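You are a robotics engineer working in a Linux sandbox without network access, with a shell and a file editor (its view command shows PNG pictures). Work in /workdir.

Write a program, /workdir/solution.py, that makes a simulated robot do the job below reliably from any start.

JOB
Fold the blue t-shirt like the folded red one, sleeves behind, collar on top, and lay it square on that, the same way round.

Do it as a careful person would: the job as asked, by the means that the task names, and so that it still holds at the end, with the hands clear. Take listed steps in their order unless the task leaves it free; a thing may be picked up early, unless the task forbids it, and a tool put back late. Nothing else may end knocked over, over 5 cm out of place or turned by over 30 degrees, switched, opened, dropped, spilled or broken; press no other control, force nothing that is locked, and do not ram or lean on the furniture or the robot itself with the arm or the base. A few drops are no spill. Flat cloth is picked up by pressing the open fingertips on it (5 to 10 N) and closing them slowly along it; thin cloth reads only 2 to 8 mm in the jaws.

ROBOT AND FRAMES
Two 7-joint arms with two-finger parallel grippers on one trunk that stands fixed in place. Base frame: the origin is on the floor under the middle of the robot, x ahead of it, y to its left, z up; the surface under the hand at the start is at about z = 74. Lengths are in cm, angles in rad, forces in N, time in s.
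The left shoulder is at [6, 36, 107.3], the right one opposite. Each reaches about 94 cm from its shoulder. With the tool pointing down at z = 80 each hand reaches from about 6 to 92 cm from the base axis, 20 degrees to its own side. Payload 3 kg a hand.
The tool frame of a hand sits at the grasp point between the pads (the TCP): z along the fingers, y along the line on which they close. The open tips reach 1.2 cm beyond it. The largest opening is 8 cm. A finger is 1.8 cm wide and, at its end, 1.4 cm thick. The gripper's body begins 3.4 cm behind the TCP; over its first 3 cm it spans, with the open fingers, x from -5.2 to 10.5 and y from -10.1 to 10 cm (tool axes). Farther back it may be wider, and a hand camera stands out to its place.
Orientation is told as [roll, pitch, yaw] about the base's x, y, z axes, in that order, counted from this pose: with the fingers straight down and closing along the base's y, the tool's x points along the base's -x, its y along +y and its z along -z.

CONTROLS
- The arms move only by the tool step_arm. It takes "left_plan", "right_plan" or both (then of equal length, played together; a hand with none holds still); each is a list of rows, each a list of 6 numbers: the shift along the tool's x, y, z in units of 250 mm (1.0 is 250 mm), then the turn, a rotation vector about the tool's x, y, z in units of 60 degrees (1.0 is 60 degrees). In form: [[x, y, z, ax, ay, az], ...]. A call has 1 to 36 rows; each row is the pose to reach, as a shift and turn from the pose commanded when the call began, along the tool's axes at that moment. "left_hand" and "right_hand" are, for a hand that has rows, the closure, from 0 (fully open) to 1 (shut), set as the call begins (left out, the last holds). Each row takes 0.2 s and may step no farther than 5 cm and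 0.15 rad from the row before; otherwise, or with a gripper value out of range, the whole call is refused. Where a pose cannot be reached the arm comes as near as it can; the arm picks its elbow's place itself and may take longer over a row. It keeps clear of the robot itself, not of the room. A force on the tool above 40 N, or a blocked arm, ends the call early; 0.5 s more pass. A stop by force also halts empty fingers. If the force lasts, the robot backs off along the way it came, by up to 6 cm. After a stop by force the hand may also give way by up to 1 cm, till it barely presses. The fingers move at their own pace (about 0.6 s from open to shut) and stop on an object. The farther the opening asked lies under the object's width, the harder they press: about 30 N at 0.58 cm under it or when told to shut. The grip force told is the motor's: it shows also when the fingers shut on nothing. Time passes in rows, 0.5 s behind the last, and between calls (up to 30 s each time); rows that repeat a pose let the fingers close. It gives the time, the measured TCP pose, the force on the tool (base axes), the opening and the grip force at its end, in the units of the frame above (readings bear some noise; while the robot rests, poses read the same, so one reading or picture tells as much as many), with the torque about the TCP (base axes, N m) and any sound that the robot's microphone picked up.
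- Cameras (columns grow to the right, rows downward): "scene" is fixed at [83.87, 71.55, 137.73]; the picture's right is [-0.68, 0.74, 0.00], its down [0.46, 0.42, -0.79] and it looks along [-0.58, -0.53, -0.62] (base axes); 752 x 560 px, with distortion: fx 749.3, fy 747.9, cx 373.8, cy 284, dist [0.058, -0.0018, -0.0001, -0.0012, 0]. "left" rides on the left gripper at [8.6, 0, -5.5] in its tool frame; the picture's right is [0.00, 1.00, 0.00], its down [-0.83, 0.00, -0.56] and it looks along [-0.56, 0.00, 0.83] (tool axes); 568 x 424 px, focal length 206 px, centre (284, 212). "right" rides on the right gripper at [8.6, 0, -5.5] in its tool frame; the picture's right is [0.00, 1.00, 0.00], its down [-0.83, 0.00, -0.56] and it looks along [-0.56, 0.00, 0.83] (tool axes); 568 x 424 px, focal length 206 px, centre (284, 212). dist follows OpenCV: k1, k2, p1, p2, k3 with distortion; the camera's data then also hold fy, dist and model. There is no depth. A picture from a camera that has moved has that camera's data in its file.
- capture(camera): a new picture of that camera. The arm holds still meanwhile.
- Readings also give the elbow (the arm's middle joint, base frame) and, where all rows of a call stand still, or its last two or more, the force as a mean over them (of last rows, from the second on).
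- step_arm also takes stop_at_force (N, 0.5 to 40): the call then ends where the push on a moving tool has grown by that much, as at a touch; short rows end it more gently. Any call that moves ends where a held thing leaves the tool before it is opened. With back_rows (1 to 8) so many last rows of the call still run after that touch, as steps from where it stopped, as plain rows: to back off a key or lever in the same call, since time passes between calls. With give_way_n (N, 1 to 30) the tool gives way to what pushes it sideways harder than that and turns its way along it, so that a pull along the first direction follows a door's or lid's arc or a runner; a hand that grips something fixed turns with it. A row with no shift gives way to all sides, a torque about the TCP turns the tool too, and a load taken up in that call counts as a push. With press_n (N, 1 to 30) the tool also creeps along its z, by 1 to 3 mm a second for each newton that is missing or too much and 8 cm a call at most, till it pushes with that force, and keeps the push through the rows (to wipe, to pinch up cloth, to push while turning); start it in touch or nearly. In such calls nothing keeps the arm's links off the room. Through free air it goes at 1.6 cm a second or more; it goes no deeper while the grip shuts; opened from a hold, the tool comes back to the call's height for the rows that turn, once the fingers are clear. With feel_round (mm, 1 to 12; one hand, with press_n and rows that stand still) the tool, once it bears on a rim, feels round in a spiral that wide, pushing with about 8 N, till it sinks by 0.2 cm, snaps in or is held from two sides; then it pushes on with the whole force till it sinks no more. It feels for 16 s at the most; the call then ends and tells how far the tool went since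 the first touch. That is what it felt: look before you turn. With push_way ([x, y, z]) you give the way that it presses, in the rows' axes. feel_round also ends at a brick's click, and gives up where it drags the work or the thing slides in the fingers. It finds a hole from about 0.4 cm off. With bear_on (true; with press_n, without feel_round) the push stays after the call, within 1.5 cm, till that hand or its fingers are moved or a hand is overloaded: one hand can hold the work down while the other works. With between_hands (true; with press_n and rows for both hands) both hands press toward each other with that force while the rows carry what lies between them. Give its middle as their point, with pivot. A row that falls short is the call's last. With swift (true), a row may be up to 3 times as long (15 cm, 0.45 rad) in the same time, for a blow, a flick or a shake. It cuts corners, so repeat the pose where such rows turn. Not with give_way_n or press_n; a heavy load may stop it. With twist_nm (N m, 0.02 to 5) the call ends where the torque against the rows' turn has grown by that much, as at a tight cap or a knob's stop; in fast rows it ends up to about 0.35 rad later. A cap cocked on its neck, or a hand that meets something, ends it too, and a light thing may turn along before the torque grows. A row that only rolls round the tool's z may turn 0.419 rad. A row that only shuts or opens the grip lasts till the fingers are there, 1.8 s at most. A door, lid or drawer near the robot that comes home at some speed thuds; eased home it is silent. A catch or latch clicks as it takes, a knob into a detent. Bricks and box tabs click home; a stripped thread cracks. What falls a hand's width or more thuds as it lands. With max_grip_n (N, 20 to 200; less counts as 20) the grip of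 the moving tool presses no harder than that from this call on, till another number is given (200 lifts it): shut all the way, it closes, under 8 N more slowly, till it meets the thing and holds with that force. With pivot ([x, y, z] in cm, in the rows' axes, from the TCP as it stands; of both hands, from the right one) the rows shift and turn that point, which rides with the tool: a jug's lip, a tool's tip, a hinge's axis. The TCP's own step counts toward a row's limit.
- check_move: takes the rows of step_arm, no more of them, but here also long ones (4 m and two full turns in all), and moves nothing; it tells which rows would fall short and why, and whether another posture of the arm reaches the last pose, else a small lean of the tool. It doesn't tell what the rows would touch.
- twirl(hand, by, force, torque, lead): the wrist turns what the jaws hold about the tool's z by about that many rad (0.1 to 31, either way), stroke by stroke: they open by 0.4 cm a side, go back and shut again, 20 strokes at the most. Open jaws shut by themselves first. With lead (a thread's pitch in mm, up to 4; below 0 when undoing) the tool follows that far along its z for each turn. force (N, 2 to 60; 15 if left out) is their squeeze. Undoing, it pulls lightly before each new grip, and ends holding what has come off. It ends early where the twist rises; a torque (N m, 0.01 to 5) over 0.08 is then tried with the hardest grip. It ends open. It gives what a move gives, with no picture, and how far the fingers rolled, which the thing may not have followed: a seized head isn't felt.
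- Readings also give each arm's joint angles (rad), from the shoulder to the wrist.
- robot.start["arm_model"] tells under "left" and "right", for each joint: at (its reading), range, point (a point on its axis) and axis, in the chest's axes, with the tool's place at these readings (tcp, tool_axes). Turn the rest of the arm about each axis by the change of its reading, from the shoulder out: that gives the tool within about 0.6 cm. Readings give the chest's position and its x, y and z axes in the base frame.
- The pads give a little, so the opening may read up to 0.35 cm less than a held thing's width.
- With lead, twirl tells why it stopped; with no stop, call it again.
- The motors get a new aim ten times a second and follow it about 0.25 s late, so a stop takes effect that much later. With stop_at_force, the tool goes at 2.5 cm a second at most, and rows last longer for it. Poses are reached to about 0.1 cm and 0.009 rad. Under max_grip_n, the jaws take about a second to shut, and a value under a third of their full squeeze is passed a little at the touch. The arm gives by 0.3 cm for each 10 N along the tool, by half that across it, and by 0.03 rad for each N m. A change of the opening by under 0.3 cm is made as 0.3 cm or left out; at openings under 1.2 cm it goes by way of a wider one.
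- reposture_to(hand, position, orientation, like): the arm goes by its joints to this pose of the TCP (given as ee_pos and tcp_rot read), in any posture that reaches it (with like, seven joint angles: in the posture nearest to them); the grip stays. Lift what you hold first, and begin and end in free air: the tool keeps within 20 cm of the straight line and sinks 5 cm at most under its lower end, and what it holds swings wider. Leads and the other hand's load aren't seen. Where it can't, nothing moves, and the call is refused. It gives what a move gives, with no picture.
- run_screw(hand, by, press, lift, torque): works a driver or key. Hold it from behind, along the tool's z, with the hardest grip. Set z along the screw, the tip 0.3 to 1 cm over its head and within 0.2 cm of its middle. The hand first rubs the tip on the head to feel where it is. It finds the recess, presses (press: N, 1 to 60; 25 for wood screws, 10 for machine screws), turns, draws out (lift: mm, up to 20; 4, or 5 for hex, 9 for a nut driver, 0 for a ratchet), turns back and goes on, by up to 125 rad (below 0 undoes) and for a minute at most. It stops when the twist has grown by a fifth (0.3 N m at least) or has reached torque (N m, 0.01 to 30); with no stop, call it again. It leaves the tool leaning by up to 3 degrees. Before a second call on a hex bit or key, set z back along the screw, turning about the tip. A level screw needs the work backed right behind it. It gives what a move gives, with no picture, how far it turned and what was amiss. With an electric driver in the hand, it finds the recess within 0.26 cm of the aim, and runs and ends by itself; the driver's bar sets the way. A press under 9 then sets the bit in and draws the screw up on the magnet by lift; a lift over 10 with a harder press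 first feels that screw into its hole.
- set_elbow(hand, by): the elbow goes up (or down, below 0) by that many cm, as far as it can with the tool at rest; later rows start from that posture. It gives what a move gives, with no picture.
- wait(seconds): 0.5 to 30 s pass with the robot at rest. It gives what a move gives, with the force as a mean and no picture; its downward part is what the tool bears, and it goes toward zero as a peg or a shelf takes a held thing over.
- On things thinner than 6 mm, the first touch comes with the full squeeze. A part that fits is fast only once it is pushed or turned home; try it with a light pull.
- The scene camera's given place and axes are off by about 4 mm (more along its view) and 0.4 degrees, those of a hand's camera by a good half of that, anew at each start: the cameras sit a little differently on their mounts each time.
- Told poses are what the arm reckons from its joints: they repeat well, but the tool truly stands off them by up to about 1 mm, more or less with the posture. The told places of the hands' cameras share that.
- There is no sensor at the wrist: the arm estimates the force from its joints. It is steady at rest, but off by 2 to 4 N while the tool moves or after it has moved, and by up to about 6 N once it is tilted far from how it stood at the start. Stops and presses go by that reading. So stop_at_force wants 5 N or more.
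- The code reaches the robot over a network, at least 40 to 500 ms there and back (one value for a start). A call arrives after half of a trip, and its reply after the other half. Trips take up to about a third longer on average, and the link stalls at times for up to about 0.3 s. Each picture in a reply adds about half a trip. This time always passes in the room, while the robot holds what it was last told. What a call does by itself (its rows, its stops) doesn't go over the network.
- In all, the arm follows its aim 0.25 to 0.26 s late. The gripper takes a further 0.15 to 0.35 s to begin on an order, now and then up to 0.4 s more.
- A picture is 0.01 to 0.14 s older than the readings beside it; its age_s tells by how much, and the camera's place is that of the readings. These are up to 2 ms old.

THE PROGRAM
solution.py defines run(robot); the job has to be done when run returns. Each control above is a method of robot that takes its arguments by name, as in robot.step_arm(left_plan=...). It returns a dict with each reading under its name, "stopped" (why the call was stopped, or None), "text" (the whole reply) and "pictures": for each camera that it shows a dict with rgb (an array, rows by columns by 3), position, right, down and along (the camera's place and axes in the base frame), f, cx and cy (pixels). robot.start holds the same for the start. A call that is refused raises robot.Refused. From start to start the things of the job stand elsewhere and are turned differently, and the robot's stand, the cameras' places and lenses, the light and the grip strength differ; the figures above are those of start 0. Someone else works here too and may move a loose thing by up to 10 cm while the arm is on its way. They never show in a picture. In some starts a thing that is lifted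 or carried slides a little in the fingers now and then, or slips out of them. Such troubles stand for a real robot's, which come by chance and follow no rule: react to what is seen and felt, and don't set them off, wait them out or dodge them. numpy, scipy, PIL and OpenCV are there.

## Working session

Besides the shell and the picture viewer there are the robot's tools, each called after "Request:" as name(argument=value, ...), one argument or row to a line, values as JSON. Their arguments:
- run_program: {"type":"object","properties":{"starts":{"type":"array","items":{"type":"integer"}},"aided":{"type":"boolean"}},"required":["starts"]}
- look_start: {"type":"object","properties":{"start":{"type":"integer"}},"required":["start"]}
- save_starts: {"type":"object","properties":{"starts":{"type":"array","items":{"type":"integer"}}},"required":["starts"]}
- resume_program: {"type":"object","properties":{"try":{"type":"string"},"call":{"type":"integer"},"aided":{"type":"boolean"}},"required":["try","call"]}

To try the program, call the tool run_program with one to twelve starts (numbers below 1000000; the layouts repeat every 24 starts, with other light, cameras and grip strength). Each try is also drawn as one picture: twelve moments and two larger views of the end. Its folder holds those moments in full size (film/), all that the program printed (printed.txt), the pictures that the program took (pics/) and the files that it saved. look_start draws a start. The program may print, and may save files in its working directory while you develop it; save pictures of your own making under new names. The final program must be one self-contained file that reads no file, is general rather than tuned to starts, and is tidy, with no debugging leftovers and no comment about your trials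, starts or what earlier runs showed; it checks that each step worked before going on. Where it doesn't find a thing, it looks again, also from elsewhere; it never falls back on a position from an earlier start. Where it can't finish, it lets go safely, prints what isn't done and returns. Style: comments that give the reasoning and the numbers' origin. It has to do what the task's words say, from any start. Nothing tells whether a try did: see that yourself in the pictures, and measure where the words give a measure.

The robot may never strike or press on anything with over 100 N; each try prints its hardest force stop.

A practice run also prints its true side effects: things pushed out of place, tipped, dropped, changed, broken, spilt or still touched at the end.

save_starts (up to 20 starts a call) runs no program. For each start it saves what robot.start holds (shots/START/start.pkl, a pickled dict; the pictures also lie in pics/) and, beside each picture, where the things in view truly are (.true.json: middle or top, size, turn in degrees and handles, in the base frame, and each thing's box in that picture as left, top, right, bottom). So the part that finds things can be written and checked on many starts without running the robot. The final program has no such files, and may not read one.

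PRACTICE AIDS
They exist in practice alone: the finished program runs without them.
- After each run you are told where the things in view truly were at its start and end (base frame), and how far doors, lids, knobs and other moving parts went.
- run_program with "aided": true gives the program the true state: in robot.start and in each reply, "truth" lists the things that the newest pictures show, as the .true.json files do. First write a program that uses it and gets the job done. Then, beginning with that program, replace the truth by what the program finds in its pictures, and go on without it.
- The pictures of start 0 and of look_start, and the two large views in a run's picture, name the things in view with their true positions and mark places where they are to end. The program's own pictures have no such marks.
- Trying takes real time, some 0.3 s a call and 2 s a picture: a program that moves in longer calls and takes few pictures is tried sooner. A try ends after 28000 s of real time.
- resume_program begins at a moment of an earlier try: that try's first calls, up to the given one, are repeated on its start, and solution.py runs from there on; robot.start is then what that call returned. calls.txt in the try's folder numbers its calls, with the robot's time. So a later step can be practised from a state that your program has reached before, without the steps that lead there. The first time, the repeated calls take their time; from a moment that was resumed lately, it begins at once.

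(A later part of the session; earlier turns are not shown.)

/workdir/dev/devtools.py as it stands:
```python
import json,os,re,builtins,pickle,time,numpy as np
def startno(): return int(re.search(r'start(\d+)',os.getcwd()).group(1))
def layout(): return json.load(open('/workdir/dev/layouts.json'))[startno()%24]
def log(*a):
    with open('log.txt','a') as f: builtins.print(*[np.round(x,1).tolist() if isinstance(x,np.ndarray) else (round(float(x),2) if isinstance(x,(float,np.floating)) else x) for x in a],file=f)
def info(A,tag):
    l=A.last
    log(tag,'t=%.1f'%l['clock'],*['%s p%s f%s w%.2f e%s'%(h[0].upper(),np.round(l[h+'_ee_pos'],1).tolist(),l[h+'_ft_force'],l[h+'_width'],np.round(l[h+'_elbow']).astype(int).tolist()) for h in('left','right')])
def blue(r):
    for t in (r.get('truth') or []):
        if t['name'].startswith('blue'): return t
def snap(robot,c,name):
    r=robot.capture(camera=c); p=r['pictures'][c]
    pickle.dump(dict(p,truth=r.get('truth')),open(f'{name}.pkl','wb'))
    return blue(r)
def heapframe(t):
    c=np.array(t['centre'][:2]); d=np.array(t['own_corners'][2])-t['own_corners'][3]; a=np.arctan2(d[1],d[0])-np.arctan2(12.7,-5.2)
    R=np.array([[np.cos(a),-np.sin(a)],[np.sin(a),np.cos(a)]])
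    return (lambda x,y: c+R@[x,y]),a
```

```bash
cd /workdir; cat src/3_job.py
```

```text
# ----------------------------------------------------------------------------------- the job

FLAT, HEAP = TABLE + 0.5, TABLE + 1.5  # heights at which the cloth's outline is seen
TOUCH = TABLE + 1.9                    # TCP height with the tips (1.2 beyond it) on two layers
SPAN = 6.6                             # hands side by side stand this far from the strip's middle
INSET = 1.2                            # side folds lie this far inside the pile's edge: they loosen in the air


def side_by_side(middle, up, half_span, z, forward=0.0):
    """Both hands close together across the strip, closing along it.

    Their bodies are 10 thick, so they lean apart by 22 degrees, the cameras on the outside.
    """
    left = across(up)
    return {hand: pose(middle + SIDE[hand] * half_span * left, z, heading(up) - SIDE[hand] * np.pi / 2,
                       rad(forward) * up - SIDE[hand] * rad(22) * left) for hand in HANDS}


class Job:
    def __init__(self, robot):
        self.robot, self.arms = robot, Arms(robot)
        self.edge = self.wall = self.pile = self.hem = None
        self.near = None  # where the shirt is looked for first

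    # ---- looking

    def look(self, hand, centre, distance, yaw=0.0):
        if not self.arms.holds(OTHER[hand]):
            self.arms.park(OTHER[hand])
        self.arms.fly(hand, camera_pose(hand, centre, distance, yaw))
        return self.robot.capture(camera=hand)["pictures"][hand]

    def search(self, name, colour_mask, z, views):
        """Tries the views, then others all over the table, till one shows the whole thing."""
        views = list(views) + [("left", (58, 20), 54), ("right", (58, -25), 54), ("left", (66, 38), 50)]
        for _ in range(7):
            if not views:
                break
            hand, centre, distance = views.pop(0)
            picture = self.look(hand, centre, distance)
            mask = colour_mask(picture, z)
            if area(mask) > 60:
                if wholly_seen(mask, picture, z):
                    return mask
                middle = GRID[mask].mean(0)
                views.insert(0, ("left" if middle[1] > -8 else "right", middle, min(distance + 8, 54)))
        raise Setback(f"the {name} shirt was not found")

    def find_pile(self, near):
        """A later look counts only if it shows the same size, so that nothing covers the pile."""
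        pile = Pile(self.search("red", red_mask, Pile.top - 0.6, [("right", near, 34)]))
        if self.pile is None or min(pile.length - self.pile.length, pile.width - self.pile.width) > -1.5:
            self.pile = pile
        self.arms.ground = lambda xy: np.where(self.pile.distance(xy) < 1, Pile.top, TABLE)

    def find_shirt(self, near, distance=46, z=FLAT):
        return self.search("blue", blue_mask, z, [("left" if near[1] > -8 else "right", near, distance)])

    def survey(self):
        """Finds table, pile and shirt, and picks the place for folding."""
        picture = self.look("left", (54, 20), 54)
        self.edge, self.wall = table_bounds(picture)
        red, blue = red_mask(picture, Pile.top), blue_mask(picture, HEAP)
        self.find_pile(GRID[red].mean(0) if area(red) > 30 else (58, -25))
        # Both hands work well along y = 17 with the hem at x = 44.5. The shirt moves left to keep
        # its sleeve (24) or at least its body off the pile, and nearer by as much, for reach.
        rim = self.pile.corners()[:, 1].max()
        y = min(max(17, min(rim + 26, 27), rim + 16.5), self.wall - 33)
        self.hem = np.array([max(self.edge + 3, 44.5 - max(y - 17, 0)), y])
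        self.near = GRID[blue].mean(0) if area(blue) > 30 else self.hem + (19, 0)

    # ---- pinching and letting go

    def pinch_pose(self, hand, xy, closing, width, yaw=None, swings=(0, 15, -15, 30, -30), z=TOUCH):
        """The most upright pose that reaches xy with fingers and body clear, or None.

        The hand leans across its closing line first, which keeps both tips on the cloth.
        """
        out = outward(hand, xy)
        for swing in swings:
            line = turned(closing, rad(swing))
            first = wrap(heading(line) - np.pi / 2, heading(out) if yaw is None else yaw, np.pi)
            tips = xy + np.outer([-1, 1], line) * (width / 2 + 0.7)
            if tips[:, 0].min() < self.edge + 1.5 or (z < Pile.top and self.pile.distance(tips).min() < 1.0):
                continue
            for turn in (first, first - np.pi, first + np.pi):
                for tip in (0, 8, 16):
                    for lean in range(0, 44, 2):
                        p = pose(xy, z, turn, rad(lean) * np.sign(way(turn) @ out) * way(turn)
                                 + rad(tip) * np.sign(line @ out) * line)
                        if reaches(hand, p):
                            break
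                    if (reaches(hand, p) and free_yaw(hand, xy, turn) == turn and self.arms.headroom(p) > 0.8
                            and (p[:3] + BODY @ axes(p).T)[:, 1].max() < self.wall - 2):
                        return p
        return None

    def hover(self, poses):
        for hand, p in poses.items():
            self.arms.fly(hand, shifted(p, z=11))

    def pinch(self, poses, width, slides=None):
        """Presses the open tips on the cloth with 6 N and closes them along it.

        With a slide of half the opening one finger stands still and the other gathers the cloth.
        """
        arms, slides = self.arms, slides or {hand: np.zeros(2) for hand in poses}
        arms.go({hand: shifted(p, z=5) for hand, p in poses.items()}, poses, opening=width, speed=15)
        arms.go(arms.now(poses), rest=3, press_n=6)
        arms.go(*[{hand: shifted(arms.at[hand], share * slides[hand]) for hand in poses} for share in (0.3, 0.8, 1)],
                opening=0, rest=2)
        self.check_hold(poses)

    def check_hold(self, hands):
        for hand in hands:
            if not self.arms.holds(hand):
                raise Setback(f"the {hand} hand has no cloth in it")

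    def let_go(self, backs, width=4.0):
        """Opens and draws back along the cloth before rising, so that the pinched pleat falls flat."""
        self.arms.go(*[{hand: shifted(self.arms.at[hand], share * back, z) for hand, back in backs.items()}
                       for share, z in ((0, 0), (0, 0), (0.5, 0), (1, 0), (1.3, 3), (1.3, 7), (1.3, 11))],
                     opening=width)

    def clear_hands(self):
        """After a setback: sets down what is held, opens, and takes the hands away."""
        arms = self.arms
        for hand in HANDS:
            try:
                if arms.holds(hand) and arms.at[hand][2] > TABLE + 14:
                    arms.go({hand: pose(self.hem + (20, SIDE[hand] * 14), TABLE + 12, arms.at[hand][3])})
            except Setback:
                pass
            try:
                arms.go(arms.now([hand]), opening=5, rest=3)
                arms.go(arms.now([hand], (0, SIDE[hand] * 4), max(2.0, 95 - arms.at[hand][2])))
                arms.park(hand)
            except Setback as setback:
                print(f"The {hand} hand could not be taken away: {setback}")

    # ---- spreading

    def hang(self, x, height, yaws):
        """Lifts the cloth between both hands and draws it taut; returns their span."""
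        arms, y = self.arms, self.hem[1]
        span = max(norm(arms.at["left"][:2] - arms.at["right"][:2]) - 3, 24)
        arms.go(arms.now(HANDS, z=12),
                {hand: pose((x, y + SIDE[hand] * span / 2), TABLE + height, yaws[hand]) for hand in HANDS})
        arms.go({hand: shifted(arms.at[hand], (0, SIDE[hand] * (54 - span) / 2)) for hand in HANDS}, stop_at_force=5)
        self.check_hold(HANDS)
        return arms.at["left"][1] - arms.at["right"][1] - 1.5

    def sweep(self, span, yaws, path, speed):
        """Carries the taut edge along a path of (x, height, forward lean in degrees)."""
        self.arms.go(*[{hand: pose((x, self.hem[1] + SIDE[hand] * span / 2), TABLE + z, yaws[hand], (rad(lean), 0))
                        for hand in HANDS} for x, z, lean in path], speed=speed)
        self.check_hold(HANDS)

    def lay_away(self, yaws):
        """The hanging end lands near the robot and the held edge is drawn away over it."""
        x = max(self.edge, self.hem[0] - 4.5)
        span = self.hang(x + 4, 38, yaws)
        self.sweep(span, yaws, [(x + 3, 33, 0), (x + 9, 28, 0), (x + 20, 18, 0), (x + 32, 7, 0), (x + 36, 3, 0)], 22)
        self.let_go({hand: np.array([1.0, 0.0]) for hand in HANDS})

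    def lay_toward(self, yaws):
        """Held by the hem: a swing throws the collar out, and the rest is drawn flat from there."""
        x = self.hem[0]
        span, far = self.hang(max(x + 6.5, 46), 48, yaws), min(x + LENGTH, 86)
        self.sweep(span, yaws, [(far, 45, 0), (far - 10.5, 30, 0), (x + 17.5, 18, 0), (x + 7.5, 7, 10),
                                (x + 3.5, 3, 15)], 70)
        self.sweep(span, yaws, [(x + 1.5, 2.6, 15)], 22)
        self.let_go({hand: np.array([-1.0, 0.0]) for hand in HANDS})

    def take_two(self, corners, inwards):
        """Pinches two corners; returns the yaws with which they hang untwisted, or None."""
        turn = wrap(np.pi / 2 - heading(corners["left"] - corners["right"]))
        poses = {hand: self.pinch_pose(hand, corners[hand] + 1.3 * inwards[hand], inwards[hand], 4.0,
                                       -SIDE[hand] * rad(60) - turn) for hand in HANDS}
        if abs(turn) > rad(110) or any(p is None for p in poses.values()):
            return None
        self.hover(poses)
        self.pinch(poses, 4.0, {hand: 1.5 * inwards[hand] for hand in HANDS})
        return {hand: free_yaw(hand, self.hem + (25, SIDE[hand] * 15), poses[hand][3] + turn) for hand in HANDS}

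    def lay_by_hem(self, shirt, turn_over):
        sides = {hand: SIDE[hand] * (-1 if turn_over else 1) for hand in HANDS}
        inwards = {hand: unit(shirt.up - side * shirt.left) for hand, side in sides.items()}
        yaws = self.take_two({hand: shirt.extreme(shirt.at(LENGTH, side * HALF_WIDTH), -inwards[hand])
                              for hand, side in sides.items()}, inwards)
        if yaws:
            self.lay_toward(yaws)
        return bool(yaws)

    def lay_by_corners(self, mask):
        """Cloth that was held by opposite corners lies doubled: takes its left end and its apex."""
        points = GRID[mask]
        corners = {"left": points[np.argmax(points @ (0.3, 1))], "right": points[np.argmin(points @ (1, 0.3))]}
        if norm(corners["left"] - corners["right"]) < 24:
            return False
        yaws = self.take_two(corners, {hand: unit(points[norm(points - c, axis=1) < 5].mean(0) - c)
                                       for hand, c in corners.items()})
        if yaws:
            self.lay_away(yaws)
        return bool(yaws)

    def lay_by_ends(self, places):
        """The left hand shakes the shirt out and trails it; the right one takes the far end."""
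        arms, shoulder = self.arms, SHOULDER["left"][:2]
        swings = (0, 20, -20, 40, -40, 60, -60, 90)
        choices = [(self.pinch_pose("left", xy, out, 4.4, swings=swings, z=TOUCH + 0.8), out) for xy, out in places]
        p, out = next((choice for choice in choices if choice[0] is not None), (None, None))
        if p is None:
            return False
        arms.park("right")
        self.hover({"left": p})
        self.pinch({"left": p}, 4.4)
        # Trail along the line from the shoulder that passes nearest to the pile with 11 to spare.
        line = next((a for a in rad(np.arange(-32, 20))
                     if self.pile.distance(shoulder + np.outer(np.arange(40, 85, 2), way(a))).min() > 11), rad(20))
        far = next((r for r in range(74, 62, -1) if norm(shoulder + r * way(line) - SHOULDER["right"][:2]) < 82), 62)
        yaw = free_yaw("left", shoulder + way(line), p[3] + wrap(line - rad(60) - heading(out)))

        def trail(*path):
            return [{"left": pose(shoulder + (far + r) * way(line), TABLE + z, yaw)} for r, z in path]

        arms.go(arms.now(["left"], z=16), *trail((-4, 54)))
        arms.go(*trail((-4, 44), (-4, 56), (-4, 44), (-4, 56)), speed=62, rest=3)
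        arms.go(*trail((0, 48), (10, 47), (6, 40), (-10, 24), (-26, 13), (-37, 11)), speed=20)
        self.check_hold(["left"])
        picture = self.look("right", shoulder + (far - 4) * way(line), 40,
                            heading(outward("right", shoulder + far * way(line))))
        points = GRID[blue_mask(picture, FLAT)]
        if len(points) < 60 * CELLS ** 2:
            raise Setback("the trailed shirt was not seen")
        tip = points[np.argmax(points @ way(line - rad(25)))]
        tip = tip + 2 * unit(points[norm(points - tip, axis=1) < 5].mean(0) - tip)
        p = self.pinch_pose("right", tip, way(line), 4.4, swings=swings, z=TOUCH + 0.5)
        if p is None:
            raise Setback("the shirt's end is out of reach")
        self.hover({"right": p})
        self.pinch({"right": p}, 4.4)
        self.lay_away({"left": rad(-50), "right": rad(30)})
        return True

    def fetch(self, mask):
        """Takes a shirt that lies on the pile straight up, so as not to drag the pile, and to the table."""
        arms, points = self.arms, GRID[mask]
        inner = GRID[opened(mask, 3.0) & (self.pile.distance(GRID) == 0)]
        if not len(inner):
            return False
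        xy = inner[np.argmin(norm(inner - points.mean(0), axis=1))]
        p = self.pinch_pose("right", xy, self.pile.up, 5.0, swings=(0, 45, -45, 90), z=Pile.top + 3.5)
        if p is None:
            return False
        arms.park("left")
        self.hover({"right": p})
        self.pinch({"right": p}, 5.0)
        arms.go(arms.now(["right"], z=32), speed=14)
        arms.go(*[{"right": pose(self.hem + (x, -4), TABLE + z, p[3])} for x, z in ((22, 40), (14, 7))])
        self.let_go({"right": np.zeros(2)})
        self.find_pile(self.pile.middle)
        return True

    def face_up(self, shirt):
        top = shirt.at(*shirt.tips().mean(0))
        picture = self.look("left" if top[1] > -8 else "right", top - 4 * shirt.up, 28)
        return neckline(picture, top, shirt.up, FLAT + 0.3) > FRONT

    def in_place(self, shirt):
        off = shirt.at(LENGTH, 0) - self.hem
        return abs(off[0]) < 4 and abs(off[1]) < 5 and abs(shirt.angle) < rad(10)

    def spread(self):
        """Returns the shirt once it lies flat and face up at the place for folding."""
        lays = 0
        for _ in range(12):
            mask = self.find_shirt(self.near)
            self.near, shirt, lays = self.hem + (19, 0), Shirt.find(mask), lays + 1
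            places = []
            if (self.pile.distance(GRID[mask]) == 0).mean() > 0.3 and self.fetch(mask):
                continue
            if shirt.is_flat():
                right_way_up = self.face_up(shirt)
                if right_way_up and self.in_place(shirt):
                    return shirt
                if self.lay_by_hem(shirt, not right_way_up):
                    continue
                # With the wearer's right sleeve in the left hand the shirt lands face up.
                out = shirt.left * (1 if right_way_up else -1)
                places = [(shirt.extreme(shirt.at(13, 0) + 20 * out, out, 6) - 2 * out, out)]
            elif area(mask) > 500 and lays < 5:
                if shirt.hem_shows() and self.lay_by_hem(shirt, abs(shirt.angle) > np.pi / 2):
                    continue
                if self.lay_by_corners(mask):
                    continue
            if not places:
                mask = self.find_shirt(GRID[mask].mean(0), 36, HEAP)
            lays = 0
            if not self.lay_by_ends(places + [(root + across(out), turned(out, rad(8))) for root, out in lobes(mask)]):
                raise Setback("no part of the shirt can be pinched")
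        raise Setback("the shirt did not come to lie flat")

    # ---- folding

    def fold_under(self, shirt, side, line):
        """Pinches along the line, lifts till side and sleeve hang, and lays the body out over them."""
        arms, out, width = self.arms, side * shirt.left, 3.8
        poses = {"left": self.pinch_pose("left", shirt.at(7, side * line), out, width, 0.0, (0,)),
                 "right": pose(shirt.at(37, side * line), TOUCH, shirt.angle, rad(15) * shirt.up)}
        if poses["left"] is None:
            raise Setback("the shoulder is out of reach")
        self.hover(poses)
        self.pinch(poses, width, {hand: -out * (width / 2 - 0.2) for hand in HANDS})
        held = arms.now(HANDS)

        def path(*points):
            """Points are (outward, height, lean inward in degrees); 0.3 apart keeps the fold taut."""
            return [{hand: pose(p[:2] + v * out + SIDE[hand] * 0.3 * shirt.up, TABLE + z, p[3], p[4:] - rad(lean) * out)
                     for hand, p in held.items()} for v, z, lean in points]

        arms.go(*path((-2.5, 6, 0), (-7, 11.5, 0), (-13, 16.5, 0)), speed=14, rest=2)
        self.check_hold(HANDS)
        arms.go(*path((-12, 14, 0), (-8, 9, 3), (-3.5, 4.8, 8), (0.5, 3.2, 14)), speed=14, rest=1)
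        arms.go(*path(*[(0.5, 3.2, 14)] * 3, (2.5, 3.2, 14), (4.5, 4, 14), (5.5, 10, 5)), opening=width, speed=14)
        return Shirt(self.find_shirt(shirt.at(22, 0), 42), shirt.origin, shirt.angle)

    def fold(self, shirt):
        """Folds both sides behind and returns the strip."""
        line = self.pile.width / 2 - INSET
        shirt = self.fold_under(shirt, -1, line)
        first = shirt.edge(-1, 6, 40)
        if abs(first - line).max() > 2.5 or shirt.shows("side", 1) < 0.5:
            raise Setback("the first side did not fold under cleanly")
        shirt = self.fold_under(shirt, 1, line + np.clip(line - first.mean(), -0.6, 0.6))
        shirt.centre_strip()
        if (max(abs(shirt.edge(side, 6, 39) - line).max() for side in (1, -1)) > 2.0
                or abs(shirt.own(shirt.ring)[:, 0].max() - LENGTH) > 3.0):
            raise Setback("the strip is not straight and even")
        return shirt

    # ---- stacking

    def over_pile(self, along, height, stretch):
        """The hands' poses by the pile's middle and top; stretch 1 is the lean that reaches farthest."""
        pile = self.pile
        poses = side_by_side(pile.middle + along * pile.up, pile.up, SPAN + 0.3, pile.top + height, 35 * stretch)
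        poses["left"][4:] += stretch * rad(14) * outward("left", poses["left"])
        return poses

    def lay_on_pile(self):
        """Brings the hanging ends down at the pile's far end and draws the fold back to the near one.

        The cloth doesn't slide on the pile, so the ends have to land a little too far out.
        """
        arms, over, half = self.arms, self.over_pile, self.pile.length / 2
        if reaches("left", over(half, 22, 1)["left"]):
            arms.go(over(half, 26, 0.7), speed=16, rest=4)
            self.check_hold(HANDS)
            arms.go(*[over(half - back, z, 0.7) for back, z in ((0, 22), (2, 19), (6, 16), (11, 12), (16, 7.5))], speed=12)
        else:
            # A flick throws the ends 10 beyond the hands. It lasts about half the cloth's period
            # (0.7 s) and stays short of full stretch, where the arm is too slow to keep time.
            far = next((u for u in np.arange(-2, -9, -0.25) if reaches("left", over(u, 20, 1)["left"], 1.3)), None)
            if far is None:
                raise Setback("the pile is out of the left hand's reach")
            arms.go(over(far - 20, 26, 0.1), speed=16, rest=5)
            self.check_hold(HANDS)
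            arms.go(*[over(far - back, z, stretch) for back, z, stretch in
                      ((8, 25, 0.55), (0, 29, 1), (0, 20, 1), (2, 9, 0.8), (3, 7, 0.7))], speed=74)
        # The fold comes to lie 1.5 behind the TCP.
        arms.go(over(2.6 - half, 4.2, 0.5), over(1.5 - half, 3, 0.5), speed=8)
        self.check_hold(HANDS)
        arms.go(*[{hand: shifted(arms.at[hand], SIDE[hand] * apart * self.pile.left - back * self.pile.up, z) for hand in HANDS}
                  for back, apart, z in ((0, 0, 0), (0, 0, 0), (1.5, 0, 0), (3, 0, 0.5), (4, 1, 3), (4, 3, 7), (4, 9, 11))],
                opening=5)

    def stack(self, strip):
        """Pinches the strip one pile's length below the collar, with both hands from their own sides."""
        self.find_pile(self.pile.middle)
        arms, middle, z = self.arms, strip.at(self.pile.length, 0), TOUCH + 0.3
        for hand in sorted(HANDS, key=lambda hand: norm(arms.at[hand][:2] - middle)):
            arms.fly(hand, side_by_side(middle, strip.up, SPAN + 9, z + 12)[hand])
        arms.go(side_by_side(middle, strip.up, SPAN, z + 7), opening=5)
        self.pinch(side_by_side(middle, strip.up, SPAN, z), 5)
        arms.go(side_by_side(middle, strip.up, SPAN + 0.3, Pile.top + 26), speed=14)
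        self.check_hold(HANDS)
        self.lay_on_pile()
        self.near = self.pile.middle

    def inspect(self):
        """What is amiss with the shirt on the pile, by the job's measures."""
        pile, z = self.pile, Pile.top + 0.6
        picture = self.look("right", pile.middle, 34)
        blue = blue_mask(picture, z)
        if area(blue) < 60:
            return ["it is not on the pile"]
        u, v = turned(GRID[blue] - pile.middle, -pile.angle).T
        over = np.array([[u.max(), -u.min()], [v.max(), -v.min()]]) - [[pile.length / 2], [pile.width / 2]]
        checks = {"it does not line up with the pile": abs(over).max() < 2.3 and area(red_mask(picture, z)) < 70,
                  "its size differs from the pile's": abs(over.sum(1)).max() < 2.5,
                  "it is not square": area(blue) > 0.8 * np.ptp(u) * np.ptp(v),
                  "its collar does not show in the middle":
                      neckline(picture, pile.middle + u.max() * pile.up, pile.up, z + 0.6) > FRONT}
        return [fault for fault, passed in checks.items() if not passed]


def run(robot):
    job = Job(robot)
    for _ in range(6):
        try:
            if job.near is None:
                job.survey()
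            job.stack(job.fold(job.spread()))
            faults = job.inspect()
            if not faults:
                break
            print("The shirt has to be done again:", "; ".join(faults))
        except Setback as setback:
            faults = [str(setback)]
            print("Setback:", setback)
            job.clear_hands()
    job.clear_hands()
    print("Not done: " + "; ".join(faults) if faults else "Done: the blue shirt lies folded on the red one.")
```

```bash
cd /workdir; cat dev/hook.py; cat dev/brief.py dev/seq.py dev/sheet.py; cat dev/layouts.json | head -60
```

```text
# ---- dev hook
import sys, pickle, traceback
sys.path.insert(0, '/workdir/dev')
from devtools import log, blue, startno
_n = [0]
def _state(A):
    l = A.last
    return ' '.join('%s%s y%d l%s w%.2f' % (h[0].upper(), np.round(l[h+'_ee_pos'], 1).tolist(), np.degrees(A.at[h][3]), np.round(np.degrees(A.at[h][4:])).astype(int).tolist(), l[h+'_width']) for h in HANDS)
LIMIT = 520
def _look(self, hand, centre, distance, yaw=0.0):
    if self.arms.last['clock'] > LIMIT: raise RuntimeError('time limit')
    if not self.arms.holds(OTHER[hand]): self.arms.park(OTHER[hand])
    self.arms.fly(hand, camera_pose(hand, centre, distance, yaw))
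    r = self.robot.capture(camera=hand); p = r['pictures'][hand]; _n[0] += 1
    pickle.dump(dict(p, truth=r.get('truth'), centre=list(centre)), open('p%d.pkl' % _n[0], 'wb'))
    t = blue(r)
    log('p%d' % _n[0], hand, 't', self.arms.last['clock'], *([] if not t else ['top', t['top_z'], 'own', np.array(t['own_corners']), 'neck', np.array(t['neck'])]))
    return p
Job.look = _look
def _wrap(name, after=None):
    f = getattr(Job, name)
    def g(self, *a, **k):
        if not after: log(name)
        r = f(self, *a, **k)
        if after: log('  ', name, *after(self, r))
        return r
    setattr(Job, name, g)
for _m in [m for m in vars(Job) if m.startswith('lay_by') or m in ('fold', 'stack', 'clear_hands', 'fetch', 'lay_on_pile')]: _wrap(_m)
_wrap('pinch', lambda s, r: [_state(s.arms)])
_wrap('hang', lambda s, r: [r])
_wrap('survey', lambda s, r: [s.edge, s.wall, s.pile.middle, np.degrees(s.pile.angle), s.pile.length, s.pile.width, 'hem', s.hem])
def describe(s):
    log('   fit', s.origin, np.degrees(s.angle), 'area', area(s.mask), 'stray', s.stray, 'hem/col/sides/sh', np.array([s.shows('hem'), s.shows('collar')] + [s.shows(p, k) for p in ('side', 'shoulder') for k in (1, -1)]))
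_find = Shirt.find.__func__
def _f(cls, mask):
    s = _find(cls, mask); describe(s); return s
Shirt.find = classmethod(_f)
_init = Setback.__init__
def _si(self, why):
    _init(self, why); log('SETBACK', why[:200], [f.name for f in traceback.extract_stack()[-7:-1] if f.name != 'g'])
Setback.__init__ = _si
def edges(s):
    log('   L', s.edge(1, 4, 41)[::4], 'R', s.edge(-1, 4, 41)[::4], 'origin', s.origin, np.degrees(s.angle), 'end', s.own(s.ring)[:, 0].max())
_nl = neckline
def neckline(*a):
    r = _nl(*a); log('   neckline %.3f' % r); return r
_fu = Job.fold_under
def _fold_under(self, shirt, side, line):
    r = _fu(self, shirt, side, line); log('   folded', side, line); edges(r); return r
Job.fold_under = _fold_under
_cs = Shirt.centre_strip
def _centre(self):
    _cs(self); edges(self); log('   tips', self.tips())
Shirt.centre_strip = _centre
_in = Job.inspect
def _inspect(self):
    r = _in(self); p = pickle.load(open('p%d.pkl' % _n[0], 'rb')); pickle.dump(p, open('end.pkl', 'wb')); pile = self.pile
    m = blue_mask(p, Pile.top + .6)
    if m.any():
        P = turned(GRID[m] - pile.middle, -pile.angle); w = lambda a: np.ptp(P[abs(P[:, 0] - a) < 1, 1]) if (abs(P[:, 0] - a) < 1).any() else 0
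        log('RESULT', r, 'u', P[:, 0].min(), P[:, 0].max(), 'v', P[:, 1].min(), P[:, 1].max(), 'w', np.array([w(-8), w(0), w(6)]), 'fill', area(m) / np.ptp(P, axis=0).prod(), 'red', area(red_mask(p, 78.2)))
    t = blue(p); red = [x for x in p.get('truth') or [] if 'red' in x['name']]
    if t and red:
        f = lambda q: turned(np.atleast_2d(q)[:, :2] - red[0]['centre'][:2], -rad(red[0]['yaw'] + 90))
        log('  truth corners', f(t['corners']), 'own', f(t['own_corners']), 'neck', f(t['neck']), 'top', t['top_z'])
    return r
Job.inspect = _inspect
def guarded(f):
    def run(robot):
        try: f(robot)
        except Exception: log('CRASH', traceback.format_exc()[-700:])
    return run
run = guarded(run)
def side_view(job, name, u=-22, v=-14):
    eye = np.array([*(job.pile.middle + u * job.pile.up + v * job.pile.left), 92]); d = np.array([*job.pile.middle, 78]) - eye
    yaw = heading(d); lean = np.arctan2(norm(d[:2]), -d[2]) - rad(20)
    p = pose((0, 0), 0, yaw, lean * way(yaw)); p[:3] = eye - axes(p) @ CAMERA
    job.arms.fly('right', p); cv2.imwrite(name + '.png', job.robot.capture(camera='right')['pictures']['right']['rgb'][..., ::-1])
def result(job):
    pic = job.look('right', job.pile.middle, 32); m = blue_mask(pic, 79.5); P = turned(GRID[m] - job.pile.middle, -job.pile.angle)
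    log('  RESULT u', P[:, 0].min(), P[:, 0].max(), 'v', P[:, 1].min(), P[:, 1].max(), 'area', area(m))
    t = blue(job.robot.capture(camera='right'))
    if t:
        f = lambda q: np.c_[turned(np.atleast_2d(q)[:, :2] - job.pile.middle, -job.pile.angle), np.atleast_2d(q)[:, 2]]
        log('  truth corners', f(t['corners']), 'own', f(t['own_corners']), 'neck', f(t['neck']), 'top', t['top_z'])
def resume_strip(robot):
    job = Job(robot); job.survey()
    mask = job.find_shirt(job.hem + (20, 0), 42); P = GRID[mask]
    u = np.linalg.eigh(np.cov(P.T))[1][:, 1]; u *= np.sign(u[0]); c = P.mean(0)
    shirt = Shirt(mask, c + u * ((P - c) @ u).max(), heading(u)); shirt.place(c + u * ((P - c) @ u).max(), heading(u)); shirt.centre_strip()
    return job, shirt
def scene(job, name):
    cv2.imwrite(name + '.png', job.robot.capture(camera='scene')['pictures']['scene']['rgb'][..., ::-1])
import sys,glob,re
for d in sorted(glob.glob('/workdir/runs/%s_*'%sys.argv[1]),key=lambda d:int(re.search(r'start(\d+)',d).group(1))):
    try: L=open(d+'/log.txt').read().splitlines()
    except Exception: print(d[14:],'no log'); continue
    out=[]; res=[]; last=''
    for l in L:
        m=re.match(r'(p\d+) \w+ t ([\d.]+)',l)
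        if m: last=m.group(1); t=m.group(2)
        elif l.startswith('lay_by'): out.append(last+':'+l[7:].strip())
        elif l in('fold','stack','fetch'): out.append(last+':'+l.upper())
        elif 'neckline' in l: out.append('n'+l.split()[1][1:])
        elif l.startswith('SETBACK'): out.append('!['+l[8:].split(" ['")[0][:110]+' @'+l.split("'")[-4]+'/'+l.split("'")[-2]+']')
        elif l.startswith('RESULT') or 'truth corners' in l: res.append(l)
        elif l.startswith('CRASH'): out.append('CRASH '+L[-2][:100]+L[-1][:60])
    print(d[14:],'t',t,' '.join(out)); [print('     ',r) for r in res]
import sys; sys.path.insert(0,'/workdir/dev')
from sheet import *
# seq.py RUN "start:a-b,c start:..." 
rows=[]
kw=eval('dict(%s)'%(sys.argv[3] if len(sys.argv)>3 else ''))
for spec in sys.argv[2].split():
    n,r=spec.split(':'); names=[]
    for q in r.split(','):
        a,_,b=q.partition('-'); names+=['p%d'%i for i in range(int(a),int(b or a)+1)]
    sheet(sys.argv[1],names,**{**dict(S=4,half=30,cols=len(names),only=[int(n)]),**kw}); rows.append(cv2.imread('/tmp/a.png'))
W=max(r.shape[1] for r in rows); cv2.imwrite('/tmp/a.png',np.vstack([np.pad(r,((0,0),(0,W-r.shape[1]),(0,0))) for r in rows]))
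import sys,glob,pickle,re; sys.path.insert(0,'/workdir/dev')
from vis import *
def sheet(run,names,S=5,half=32,cols=4,z=74.6,out='/tmp/a.png',only=None):
    ims=[]
    for d in sorted(glob.glob(f'/workdir/runs/{run}_*'),key=lambda d:int(re.search(r'start(\d+)',d).group(1))):
        n=re.search(r'start(\d+)',d).group(1)
        if only and int(n) not in only: continue
        for name in names:
            try: p=pickle.load(open(f'{d}/{name}.pkl','rb'))
            except Exception: ims.append(np.zeros((int(2*half*S),)*2+(3,),np.uint8)); continue
            t=[t for t in p.get('truth') or [] if t['name'].startswith('blue')]
            c=t[0]['centre'] if t else p.get('centre',[55,20])
            c=np.round(c); kw=dict(x0=c[0]-half,x1=c[0]+half,y0=c[1]-half,y1=c[1]+half,s=S)
            im=ortho(p,z,**kw); g=170/np.percentile(im[im.sum(2)>0],80) if im.any() else 1
            im=grid(np.clip(im*g,0,255).astype(np.uint8),**kw)
            if t:
                for k,P in enumerate(t[0]['own_corners']+[t[0]['neck']]):
                    q=(int((kw['y1']-P[1])*S),int((kw['x1']-P[0])*S)); cv2.circle(im,q,2,(255,0,0),-1); cv2.putText(im,'0123n'[k],q,0,.45,(255,0,0),1)
            cv2.putText(im,f'{n} {name}',(40,im.shape[0]-6),0,.6,(255,255,255),2)
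            ims.append(im)
    while len(ims)%cols: ims.append(np.zeros_like(ims[0]))
    cv2.imwrite(out,np.vstack([np.hstack(ims[i:i+cols]) for i in range(0,len(ims),cols)])[...,::-1])
if __name__=='__main__':
    sheet(sys.argv[1],sys.argv[2].split(','),**eval('dict(%s)'%(sys.argv[3] if len(sys.argv)>3 else '')))
[{"edge": 30, "wall": 84, "pile": [63.0, -2.3, 77.1], "yaw": 27.0, "blue": [57.7, 33.6, 76.8]}, {"edge": 30, "wall": 64, "pile": [63.4, -27.6, 77.1], "yaw": -13.0, "blue": [60.5, 14.6, 76.8]}, {"edge": 30, "wall": 64, "pile": [65.1, -17.5, 77.1], "yaw": -29.0, "blue": [61.5, 13.4, 76.8]}, {"edge": 40, "wall": 54, "pile": [58.6, -35.4, 77.1], "yaw": -19.0, "blue": [63.0, 0.7, 76.8]}, {"edge": 40, "wall": 54, "pile": [60.8, -30.1, 77.1], "yaw": 22.0, "blue": [68.9, -3.3, 76.8]}, {"edge": 40, "wall": 59, "pile": [73.7, -31.2, 77.1], "yaw": 2.0, "blue": [69.5, 9.6, 76.8]}, {"edge": 30, "wall": 54, "pile": [59.9, -25.6, 77.1], "yaw": -1.0, "blue": [60.2, 5.6, 76.8]}, {"edge": 40, "wall": 54, "pile": [65.9, -38.1, 77.1], "yaw": 2.0, "blue": [66.7, -0.3, 76.8]}, {"edge": 45, "wall": 69, "pile": [63.1, -24.1, 77.1], "yaw": 15.0, "blue": [68.9, 18.3, 76.8]}, {"edge": 40, "wall": 54, "pile": [68.3, -34.3, 77.1], "yaw": 26.0, "blue": [65.0, 3.7, 76.8]}, {"edge": 35, "wall": 59, "pile": [53.5, -25.6, 77.1], "yaw": 27.0, "blue": [66.2, 1.9, 76.8]}, {"edge": 40, "wall": 54, "pile": [64.7, -31.8, 77.1], "yaw": -26.0, "blue": [64.8, 3.3, 76.8]}, {"edge": 40, "wall": 54, "pile": [74.7, -28.1, 77.1], "yaw": -23.0, "blue": [66.1, -3.4, 76.8]}, {"edge": 35, "wall": 54, "pile": [57.7, -33.5, 77.1], "yaw": 31.0, "blue": [68.0, 6.3, 76.8]}, {"edge": 40, "wall": 54, "pile": [74.1, -27.8, 77.1], "yaw": 8.0, "blue": [63.8, 2.0, 76.8]}, {"edge": 35, "wall": 59, "pile": [55.9, -23.1, 77.1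], "yaw": 26.0, "blue": [66.2, 9.2, 76.8]}, {"edge": 35, "wall": 59, "pile": [61.4, -25.4, 77.1], "yaw": -1.0, "blue": [56.6, 3.8, 76.8]}, {"edge": 30, "wall": 54, "pile": [57.1, -27.9, 77.1], "yaw": 0.0, "blue": [56.9, -2.7, 76.8]}, {"edge": 40, "wall": 54, "pile": [71.6, -36.1, 77.1], "yaw": -13.0, "blue": [68.0, 3.1, 76.8]}, {"edge": 30, "wall": 54, "pile": [49.9, -36.1, 77.1], "yaw": 11.0, "blue": [60.0, -2.8, 76.8]}, {"edge": 40, "wall": 54, "pile": [74.9, -25.9, 77.1], "yaw": -4.0, "blue": [67.3, 4.5, 76.8]}, {"edge": 35, "wall": 59, "pile": [69.5, -20.1, 77.1], "yaw": -20.0, "blue": [64.7, 4.1, 76.8]}, {"edge": 35, "wall": 54, "pile": [50.1, -32.8, 77.1], "yaw": 1.0, "blue": [61.9, -2.4, 76.8]}, {"edge": 45, "wall": 59, "pile": [78.7, -26.4, 77.1], "yaw": 3.0, "blue": [72.4, 11.4, 76.8]}]
```

```bash
cd /workdir; python3 dev/brief.py 041; ls runs | tail -30; nproc; ls dev
```

```text
041_start0 t 503.3 p4:ends ![the shirt's end is out of reach @spread/lay_by_ends] p9:ends ![an arm fell short @pinch/go] p12:corners p15:ends p17:hem p18:hem p19:hem n.018 p21:hem p21:ends ![the left hand has no cloth in it @lay_by_ends/check_hold] p22:corners p25:ends ![stopped in row 2 (left hand): the held thing left the tool; the commanded pose is now the measured one @hang/go] p29:ends ![the left hand has no cloth in it @sweep/check_hold] p33:ends CRASH RuntimeError: time limit
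041_start2 t 518.8 p4:ends p6:corners p7:hem p8:hem n.062 p10:FOLD p12:STACK n.070 p15:FETCH p18:ends p20:corners p21:corners p22:corners p23:hem n.065 p25:FOLD CRASH RuntimeError: time limit
      RESULT ['it does not line up with the pile', "its size differs from the pile's"] u -11.68 12.23 v -11.96 10.92 w [18.9, 20.8, 22.6] fill 0.84 red 0.0
        truth corners [[-10.5, -9.3], [11.1, -8.5], [9.1, 10.3], [-10.2, 8.3]] own [[8.3, 7.1], [6.5, -8.3], [4.2, 0.4], [6.5, -1.3]] neck [[11.5, -0.4]] top 81.8
041_start7 t 435.9 p4:ends ![stopped in row 11 (left hand): the arm was blocked (forearm on something outside); the commanded pose is now t @hang/go] ![stopped in row 8 (right hand): the held thing left the tool; the commanded pose is now the measured one @clear_hands/go] p7:ends ![stopped in row 12 (left hand): the arm was blocked; the commanded pose is now the measured one @sweep/go] ![stopped in row 2 (left hand): the arm was blocked; the commanded pose is now the measured one @clear_hands/go] p9:corners p10:hem p12:corners p13:hem n.107 p15:FOLD p17:STACK n.075 p20:FETCH ![the right hand has no cloth in it @pinch/check_hold] p22:FETCH ![the right hand has no cloth in it @pinch/check_hold] p24:FETCH ![the right hand has no cloth in it @pinch/check_hold]
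      RESULT ["its size differs from the pile's"] u -11.42 12.56 v -11.83 10.77 w [18.9, 21.5, 22.5] fill 0.87 red 0.0
        truth corners [[-10.5, 7.9], [-9.8, -8.2], [10.1, -12.4], [10.2, 11.1]] own [[6.8, 4.6], [6.5, -9.1], [10.6, -6.4], [5.8, -3.4]] neck [[12.2, 2.2]] top 81.3
041_start8 t 212.1 p4:ends p6:corners p7:hem ![an arm fell short @fly/go] p8:hem ![an arm fell short @fly/go] p9:hem ![an arm fell short @fly/go] p10:hem ![an arm fell short @fly/go] p11:hem ![an arm fell short @fly/go] p12:hem ![an arm fell short @fly/go]
041_start11 t 159.0 p4:ends ![stopped in row 11 (left hand): the arm was blocked (forearm on something outside); the commanded pose is now t @hang/go] ![stopped in row 8 (right hand): the held thing left the tool; the commanded pose is now the measured one @clear_hands/go] p7:ends ![the left hand has no cloth in it @pinch/check_hold] p9:ends ![the left hand has no cloth in it @pinch/check_hold] p11:ends ![the left hand has no cloth in it @pinch/check_hold] p13:ends ![the left hand has no cloth in it @pinch/check_hold] p15:ends ![the left hand has no cloth in it @pinch/check_hold]
041_start12 t 509.7 p4:ends p6:hem n.067 p8:FOLD ![stopped (right hand): the arm was blocked; the commanded pose is now the measured one @hover/fly] p10:corners p11:corners p12:corners p13:corners p14:ends ![an arm fell short @hang/go] p17:ends p19:corners p20:corners p21:corners p22:corners p24:ends CRASH RuntimeError: time limit
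041_start14 t 525.2 p4:ends ![stopped in row 11 (left hand): the arm was blocked (forearm on something outside); the commanded pose is now t @hang/go] p7:ends p9:hem p11:corners p12:corners p13:corners p15:ends ![stopped in row 10 (left hand): the arm was blocked; the commanded pose is now the measured one @sweep/go] ![stopped in row 2 (left hand): the arm was blocked (forearm on something outside); the commanded pose is now th @clear_hands/go] ![stopped in row 2 (left hand): the arm was blocked; the commanded pose is now the measured one @clear_hands/go] p17:corners p18:corners p19:corners p20:corners p22:ends ![stopped in row 10 (left hand): the arm was blocked; the commanded pose is now the measured one @sweep/go] ![stopped in row 2 (left hand): the arm was blocked (forearm on something outside); the commanded pose is now th @clear_hands/go] ![stopped in row 2 (left hand): the arm was blocked; the commanded pose is now the measured one @clear_hands/go] p25:ends CRASH RuntimeError: time limit
041_start18 t 494.1 p4:ends ![stopped in row 11 (left hand): the arm was blocked; the commanded pose is now the measured one @hang/go] ![stopped in row 2 (left hand): the arm was blocked (forearm on something outside); the commanded pose is now th @clear_hands/go] ![stopped in row 2 (left hand): the arm was blocked (forearm on something outside); the commanded pose is now th @clear_hands/go] ![stopped (left hand): the arm was blocked (forearm on something outside); the commanded pose is now the measure @park/fly] p8:ends p10:hem p11:corners p12:corners p13:corners p15:ends ![stopped in row 11 (left hand): the arm was blocked; the commanded pose is now the measured one @sweep/go] ![stopped in row 2 (left hand): the arm was blocked; the commanded pose is now the measured one @clear_hands/go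] p18:ends ![stopped in row 11 (left hand): the arm was blocked; the commanded pose is now the measured one @sweep/go] p21:ends ![stopped in row 2 (left hand): the arm was blocked (forearm on something outside); the commanded pose is now th @hang/go] p25:ends p27:corners CRASH RuntimeError: time limit
041_start19 t 340.6 p4:ends ![stopped in row 11 (left hand): the arm was blocked (forearm on something outside); the commanded pose is now t @hang/go] p7:ends ![stopped in row 10 (left hand): the arm was blocked (forearm on something outside); the commanded pose is now t @hang/go] p9:corners p10:hem n.087 p12:FOLD p14:STACK n.093 p17:FETCH ![the right hand has no cloth in it @pinch/check_hold] p19:FETCH ![the right hand has no cloth in it @pinch/check_hold] p21:FETCH ![the right hand has no cloth in it @pinch/check_hold]
      RESULT ['it does not line up with the pile', "its size differs from the pile's"] u -11.77 11.71 v -11.79 10.86 w [18.9, 21.2, 22.6] fill 0.85 red 0.0
        truth corners [[-10.1, 8.3], [-10.1, -8.6], [8.7, -11.8], [10.3, 8.9]] own [[8.3, 8.7], [8.0, -4.6], [6.7, -2.6], [4.0, -4.5]] neck [[11.0, 0.5]] top 81.5
041_start20 t 522.1 p4:ends ![stopped in row 12 (left hand): the arm was blocked (forearm on something outside); the commanded pose is now t @hang/go] p7:ends p9:corners p10:corners p11:corners p12:corners p14:ends p16:corners p17:hem ![an arm fell short @fly/go] p18:hem ![stopped in row 6 (left hand): the arm was blocked; the commanded pose is now the measured one @sweep/go] ![stopped in row 2 (left hand): the arm was blocked; the commanded pose is now the measured one @clear_hands/go] ![stopped in row 2 (left hand): the arm was blocked; the commanded pose is now the measured one @clear_hands/go] p19:corners ![stopped in row 4 (right hand): the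 held thing left the tool; the commanded pose is now the measured one @hang/go] p22:ends p24:corners p25:corners CRASH RuntimeError: time limit
041_start21 t 522.8 p4:ends ![stopped in row 1 (left hand): the arm was blocked (forearm on something outside); the commanded pose is now th @hang/go] p7:ends p9:corners p10:corners p11:corners p12:corners p14:ends p16:corners p17:corners ![the right hand has no cloth in it @pinch/check_hold] p18:corners p19:corners p20:corners p22:ends CRASH RuntimeError: time limit
041_start23 t 331.8 p4:ends p6:hem n.085 p8:FOLD ![an arm fell short @fly/go] ![an arm fell short @fly/go] ![an arm fell short @clear_hands/go] p10:corners p11:corners p12:hem n.083 p14:FOLD p16:STACK n.114
      RESULT [] u -11.31 12.18 v -10.26 10.12 w [17.5, 19.5, 20.4] fill 0.89 red 0.0
        truth corners [[-11.2, 8.1], [-10.8, -7.9], [10.8, -8.5], [10.0, 9.2]] own [[8.5, 4.4], [7.5, -6.9], [5.4, 2.3], [5.6, -2.2]] neck [[11.1, 0.4]] top 81.4
028_start23
028_start3
028_start7
028_start8
029_start2
029_start5
030_start5
031_start5
032_start5
033_start5
034_start5
035_start5
036_start5
037_start5
038_start5
039_start5
040_start5
041_start0
041_start11
041_start12
041_start14
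041_start18
041_start19
041_start2
041_start20
041_start21
041_start23
041_start7
041_start8
042_start0
2
__pycache__
arms.py
base.py
brief.py
chain.py
devtools.py
exp.py
exp10.py
exp11.py
exp2.py
exp3.py
exp4.py
exp5.py
exp6.py
exp7.py
exp8.py
exp9.py
eyes.py
fake.py
hook.py
layouts.json
mont.py
opt.py
seq.py
sheet.py
side.py
sol.py
sw.py
tfit.py
vis.py
wsheet.py
x1.py
x10.py
x2.py
x3.py
x4.py
x5.py
x6.py
x7.py
x8.py
x9.py
```

```bash
cd /workdir; for s in 2 7 19 23; do echo == $s; grep -n -E "folded|  L |tips|RESULT|truth|survey|^fold|^stack|lay_on_pile" runs/041_start$s/log.txt | cut -c1-260; done
```

```text
== 2
3:   survey 30.25 64.0 [65.3, -17.8] -27.65 22.64 18.73 hem [39.7, 21.8]
31:fold
34:   folded -1 8.16
35:   L [13.7, 21.0, 23.1, 21.1, 16.0, 15.7, 15.6, 15.4, 15.3, 14.9] R [7.0, 7.4, 7.5, 7.4, 7.5, 7.4, 7.5, 7.4, 7.3, 7.5] origin [81.1, 20.8] -1.79 end 42.94
38:   folded 1 8.76
39:   L [9.0, 9.1, 9.2, 9.2, 9.6, 9.7, 10.2, 10.5, 10.6, 10.7] R [7.7, 7.7, 7.3, 7.3, 7.2, 7.1, 7.0, 6.7, 6.4, 6.1] origin [81.0, 21.0] 0.94 end 43.06
40:   L [8.6, 8.5, 8.4, 8.2, 8.3, 8.3, 8.3, 8.7, 8.5, 8.7] R [8.2, 8.3, 8.2, 8.3, 8.4, 8.6, 8.5, 8.4, 8.5, 8.4] origin [80.6, 21.3] -1.93 end 43.15
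41:   tips [[0.3, 4.5], [-0.3, -5.5]]
42:stack
45:lay_on_pile
48:RESULT ['it does not line up with the pile', "its size differs from the pile's"] u -11.68 12.23 v -11.96 10.92 w [18.9, 20.8, 22.6] fill 0.84 red 0.0
49:  truth corners [[-10.5, -9.3], [11.1, -8.5], [9.1, 10.3], [-10.2, 8.3]] own [[8.3, 7.1], [6.5, -8.3], [4.2, 0.4], [6.5, -1.3]] neck [[11.5, -0.4]] top 81.8
87:fold
90:   folded -1 8.16
91:   L [14.1, 20.1, 20.4, 19.9, 15.9, 15.6, 15.4, 15.4, 15.2, 15.4] R [7.2, 7.5, 7.5, 7.4, 7.4, 7.7, 7.7, 7.7, 7.6, 7.7] origin [81.3, 19.9] -3.51 end 43.15
== 7
3:   survey 39.25 54.25 [66.3, -37.9] 3.01 22.99 19.07 hem [44.5, 17.0]
50:fold
53:   folded -1 8.34
54:   L [12.8, 19.3, 19.4, 20.0, 16.4, 16.0, 15.7, 15.5, 15.2, 14.8] R [7.2, 7.5, 7.6, 7.8, 8.1, 8.0, 8.1, 8.2, 8.4, 8.5] origin [85.9, 18.0] 1.89 end 43.46
57:   folded 1 8.65
58:   L [7.9, 8.2, 8.2, 8.4, 8.6, 8.9, 9.3, 9.8, 9.7, 9.3] R [8.5, 8.4, 8.2, 8.0, 7.8, 7.3, 7.2, 6.8, 6.7, 6.3] origin [85.5, 19.2] 6.47 end 43.38
59:   L [8.1, 8.5, 8.2, 8.1, 8.1, 8.2, 8.2, 8.4, 8.0, 7.6] R [8.0, 8.3, 8.1, 8.2, 8.2, 8.1, 8.1, 8.2, 8.5, 8.1] origin [85.4, 18.4] 2.68 end 43.39
60:   tips [[0.2, 5.2], [-0.2, -4.3]]
61:stack
64:lay_on_pile
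67:RESULT ["its size differs from the pile's"] u -11.42 12.56 v -11.83 10.77 w [18.9, 21.5, 22.5] fill 0.87 red 0.0
68:  truth corners [[-10.5, 7.9], [-9.8, -8.2], [10.1, -12.4], [10.2, 11.1]] own [[6.8, 4.6], [6.5, -9.1], [10.6, -6.4], [5.8, -3.4]] neck [[12.2, 2.2]] top 81.3
== 19
3:   survey 29.75 54.0 [49.8, -36.3] 11.31 22.59 18.81 hem [44.5, 17.0]
36:fold
39:   folded -1 8.2
40:   L [16.0, 16.9, 16.9, 17.0, 15.6, 15.7, 15.8, 15.6, 15.2, 15.2] R [8.3, 8.2, 8.1, 8.0, 8.2, 8.1, 8.2, 8.2, 8.3, 8.5] origin [86.1, 17.8] 1.24 end 43.29
43:   folded 1 8.23
44:   L [8.6, 8.7, 8.9, 8.8, 9.2, 9.3, 9.5, 9.6, 9.8, 9.9] R [7.7, 7.5, 7.4, 7.5, 7.6, 7.5, 7.3, 7.2, 7.3, 7.1] origin [86.0, 17.3] 2.08 end 43.06
45:   L [8.1, 8.1, 8.2, 8.2, 8.3, 8.3, 8.4, 8.5, 8.5, 8.6] R [8.2, 8.1, 8.1, 8.0, 8.5, 8.4, 8.4, 8.3, 8.5, 8.4] origin [86.5, 17.8] 0.83 end 43.68
46:   tips [[-0.1, 5.5], [0.1, -5.0]]
47:stack
50:lay_on_pile
53:RESULT ['it does not line up with the pile', "its size differs from the pile's"] u -11.77 11.71 v -11.79 10.86 w [18.9, 21.2, 22.6] fill 0.85 red 0.0
54:  truth corners [[-10.1, 8.3], [-10.1, -8.6], [8.7, -11.8], [10.3, 8.9]] own [[8.3, 8.7], [8.0, -4.6], [6.7, -2.6], [4.0, -4.5]] neck [[11.0, 0.5]] top 81.5
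== 23
3:   survey 44.5 59.5 [78.5, -26.3] 3.09 22.45 18.64 hem [47.5, 17.0]
21:fold
24:   folded -1 8.12
25:   L [14.4, 19.0, 17.7, 16.2, 15.6, 15.5, 15.4, 15.5, 15.4, 15.7] R [8.3, 8.2, 8.1, 8.2, 8.1, 8.0, 8.2, 8.0, 8.2, 7.8] origin [89.7, 16.5] -1.91 end 43.24
49:fold
52:   folded -1 8.12
53:   L [16.2, 21.3, 22.1, 20.6, 15.7, 15.5, 15.5, 15.5, 15.5, 15.5] R [7.9, 7.6, 7.9, 7.9, 8.2, 8.2, 8.5, 8.5, 8.5, 8.3] origin [89.1, 16.1] -0.27 end 43.3
56:   folded 1 8.09
57:   L [8.1, 8.2, 8.2, 8.3, 8.6, 8.7, 9.1, 9.1, 9.5, 9.8] R [7.4, 7.3, 7.3, 7.4, 7.6, 7.5, 7.7, 7.6, 7.8, 7.5] origin [88.9, 15.7] 1.09 end 42.98
58:   L [7.7, 7.8, 7.8, 7.8, 8.1, 8.1, 8.4, 8.4, 8.7, 8.9] R [7.8, 7.7, 7.7, 7.9, 8.2, 8.1, 8.4, 8.4, 8.6, 8.3] origin [89.1, 16.0] 0.32 end 43.32
59:   tips [[0.0, 4.6], [-0.0, -5.2]]
60:stack
63:lay_on_pile
66:RESULT [] u -11.31 12.18 v -10.26 10.12 w [17.5, 19.5, 20.4] fill 0.89 red 0.0
67:  truth corners [[-11.2, 8.1], [-10.8, -7.9], [10.8, -8.5], [10.0, 9.2]] own [[8.5, 4.4], [7.5, -6.9], [5.4, 2.3], [5.6, -2.2]] neck [[11.1, 0.4]] top 81.4
```

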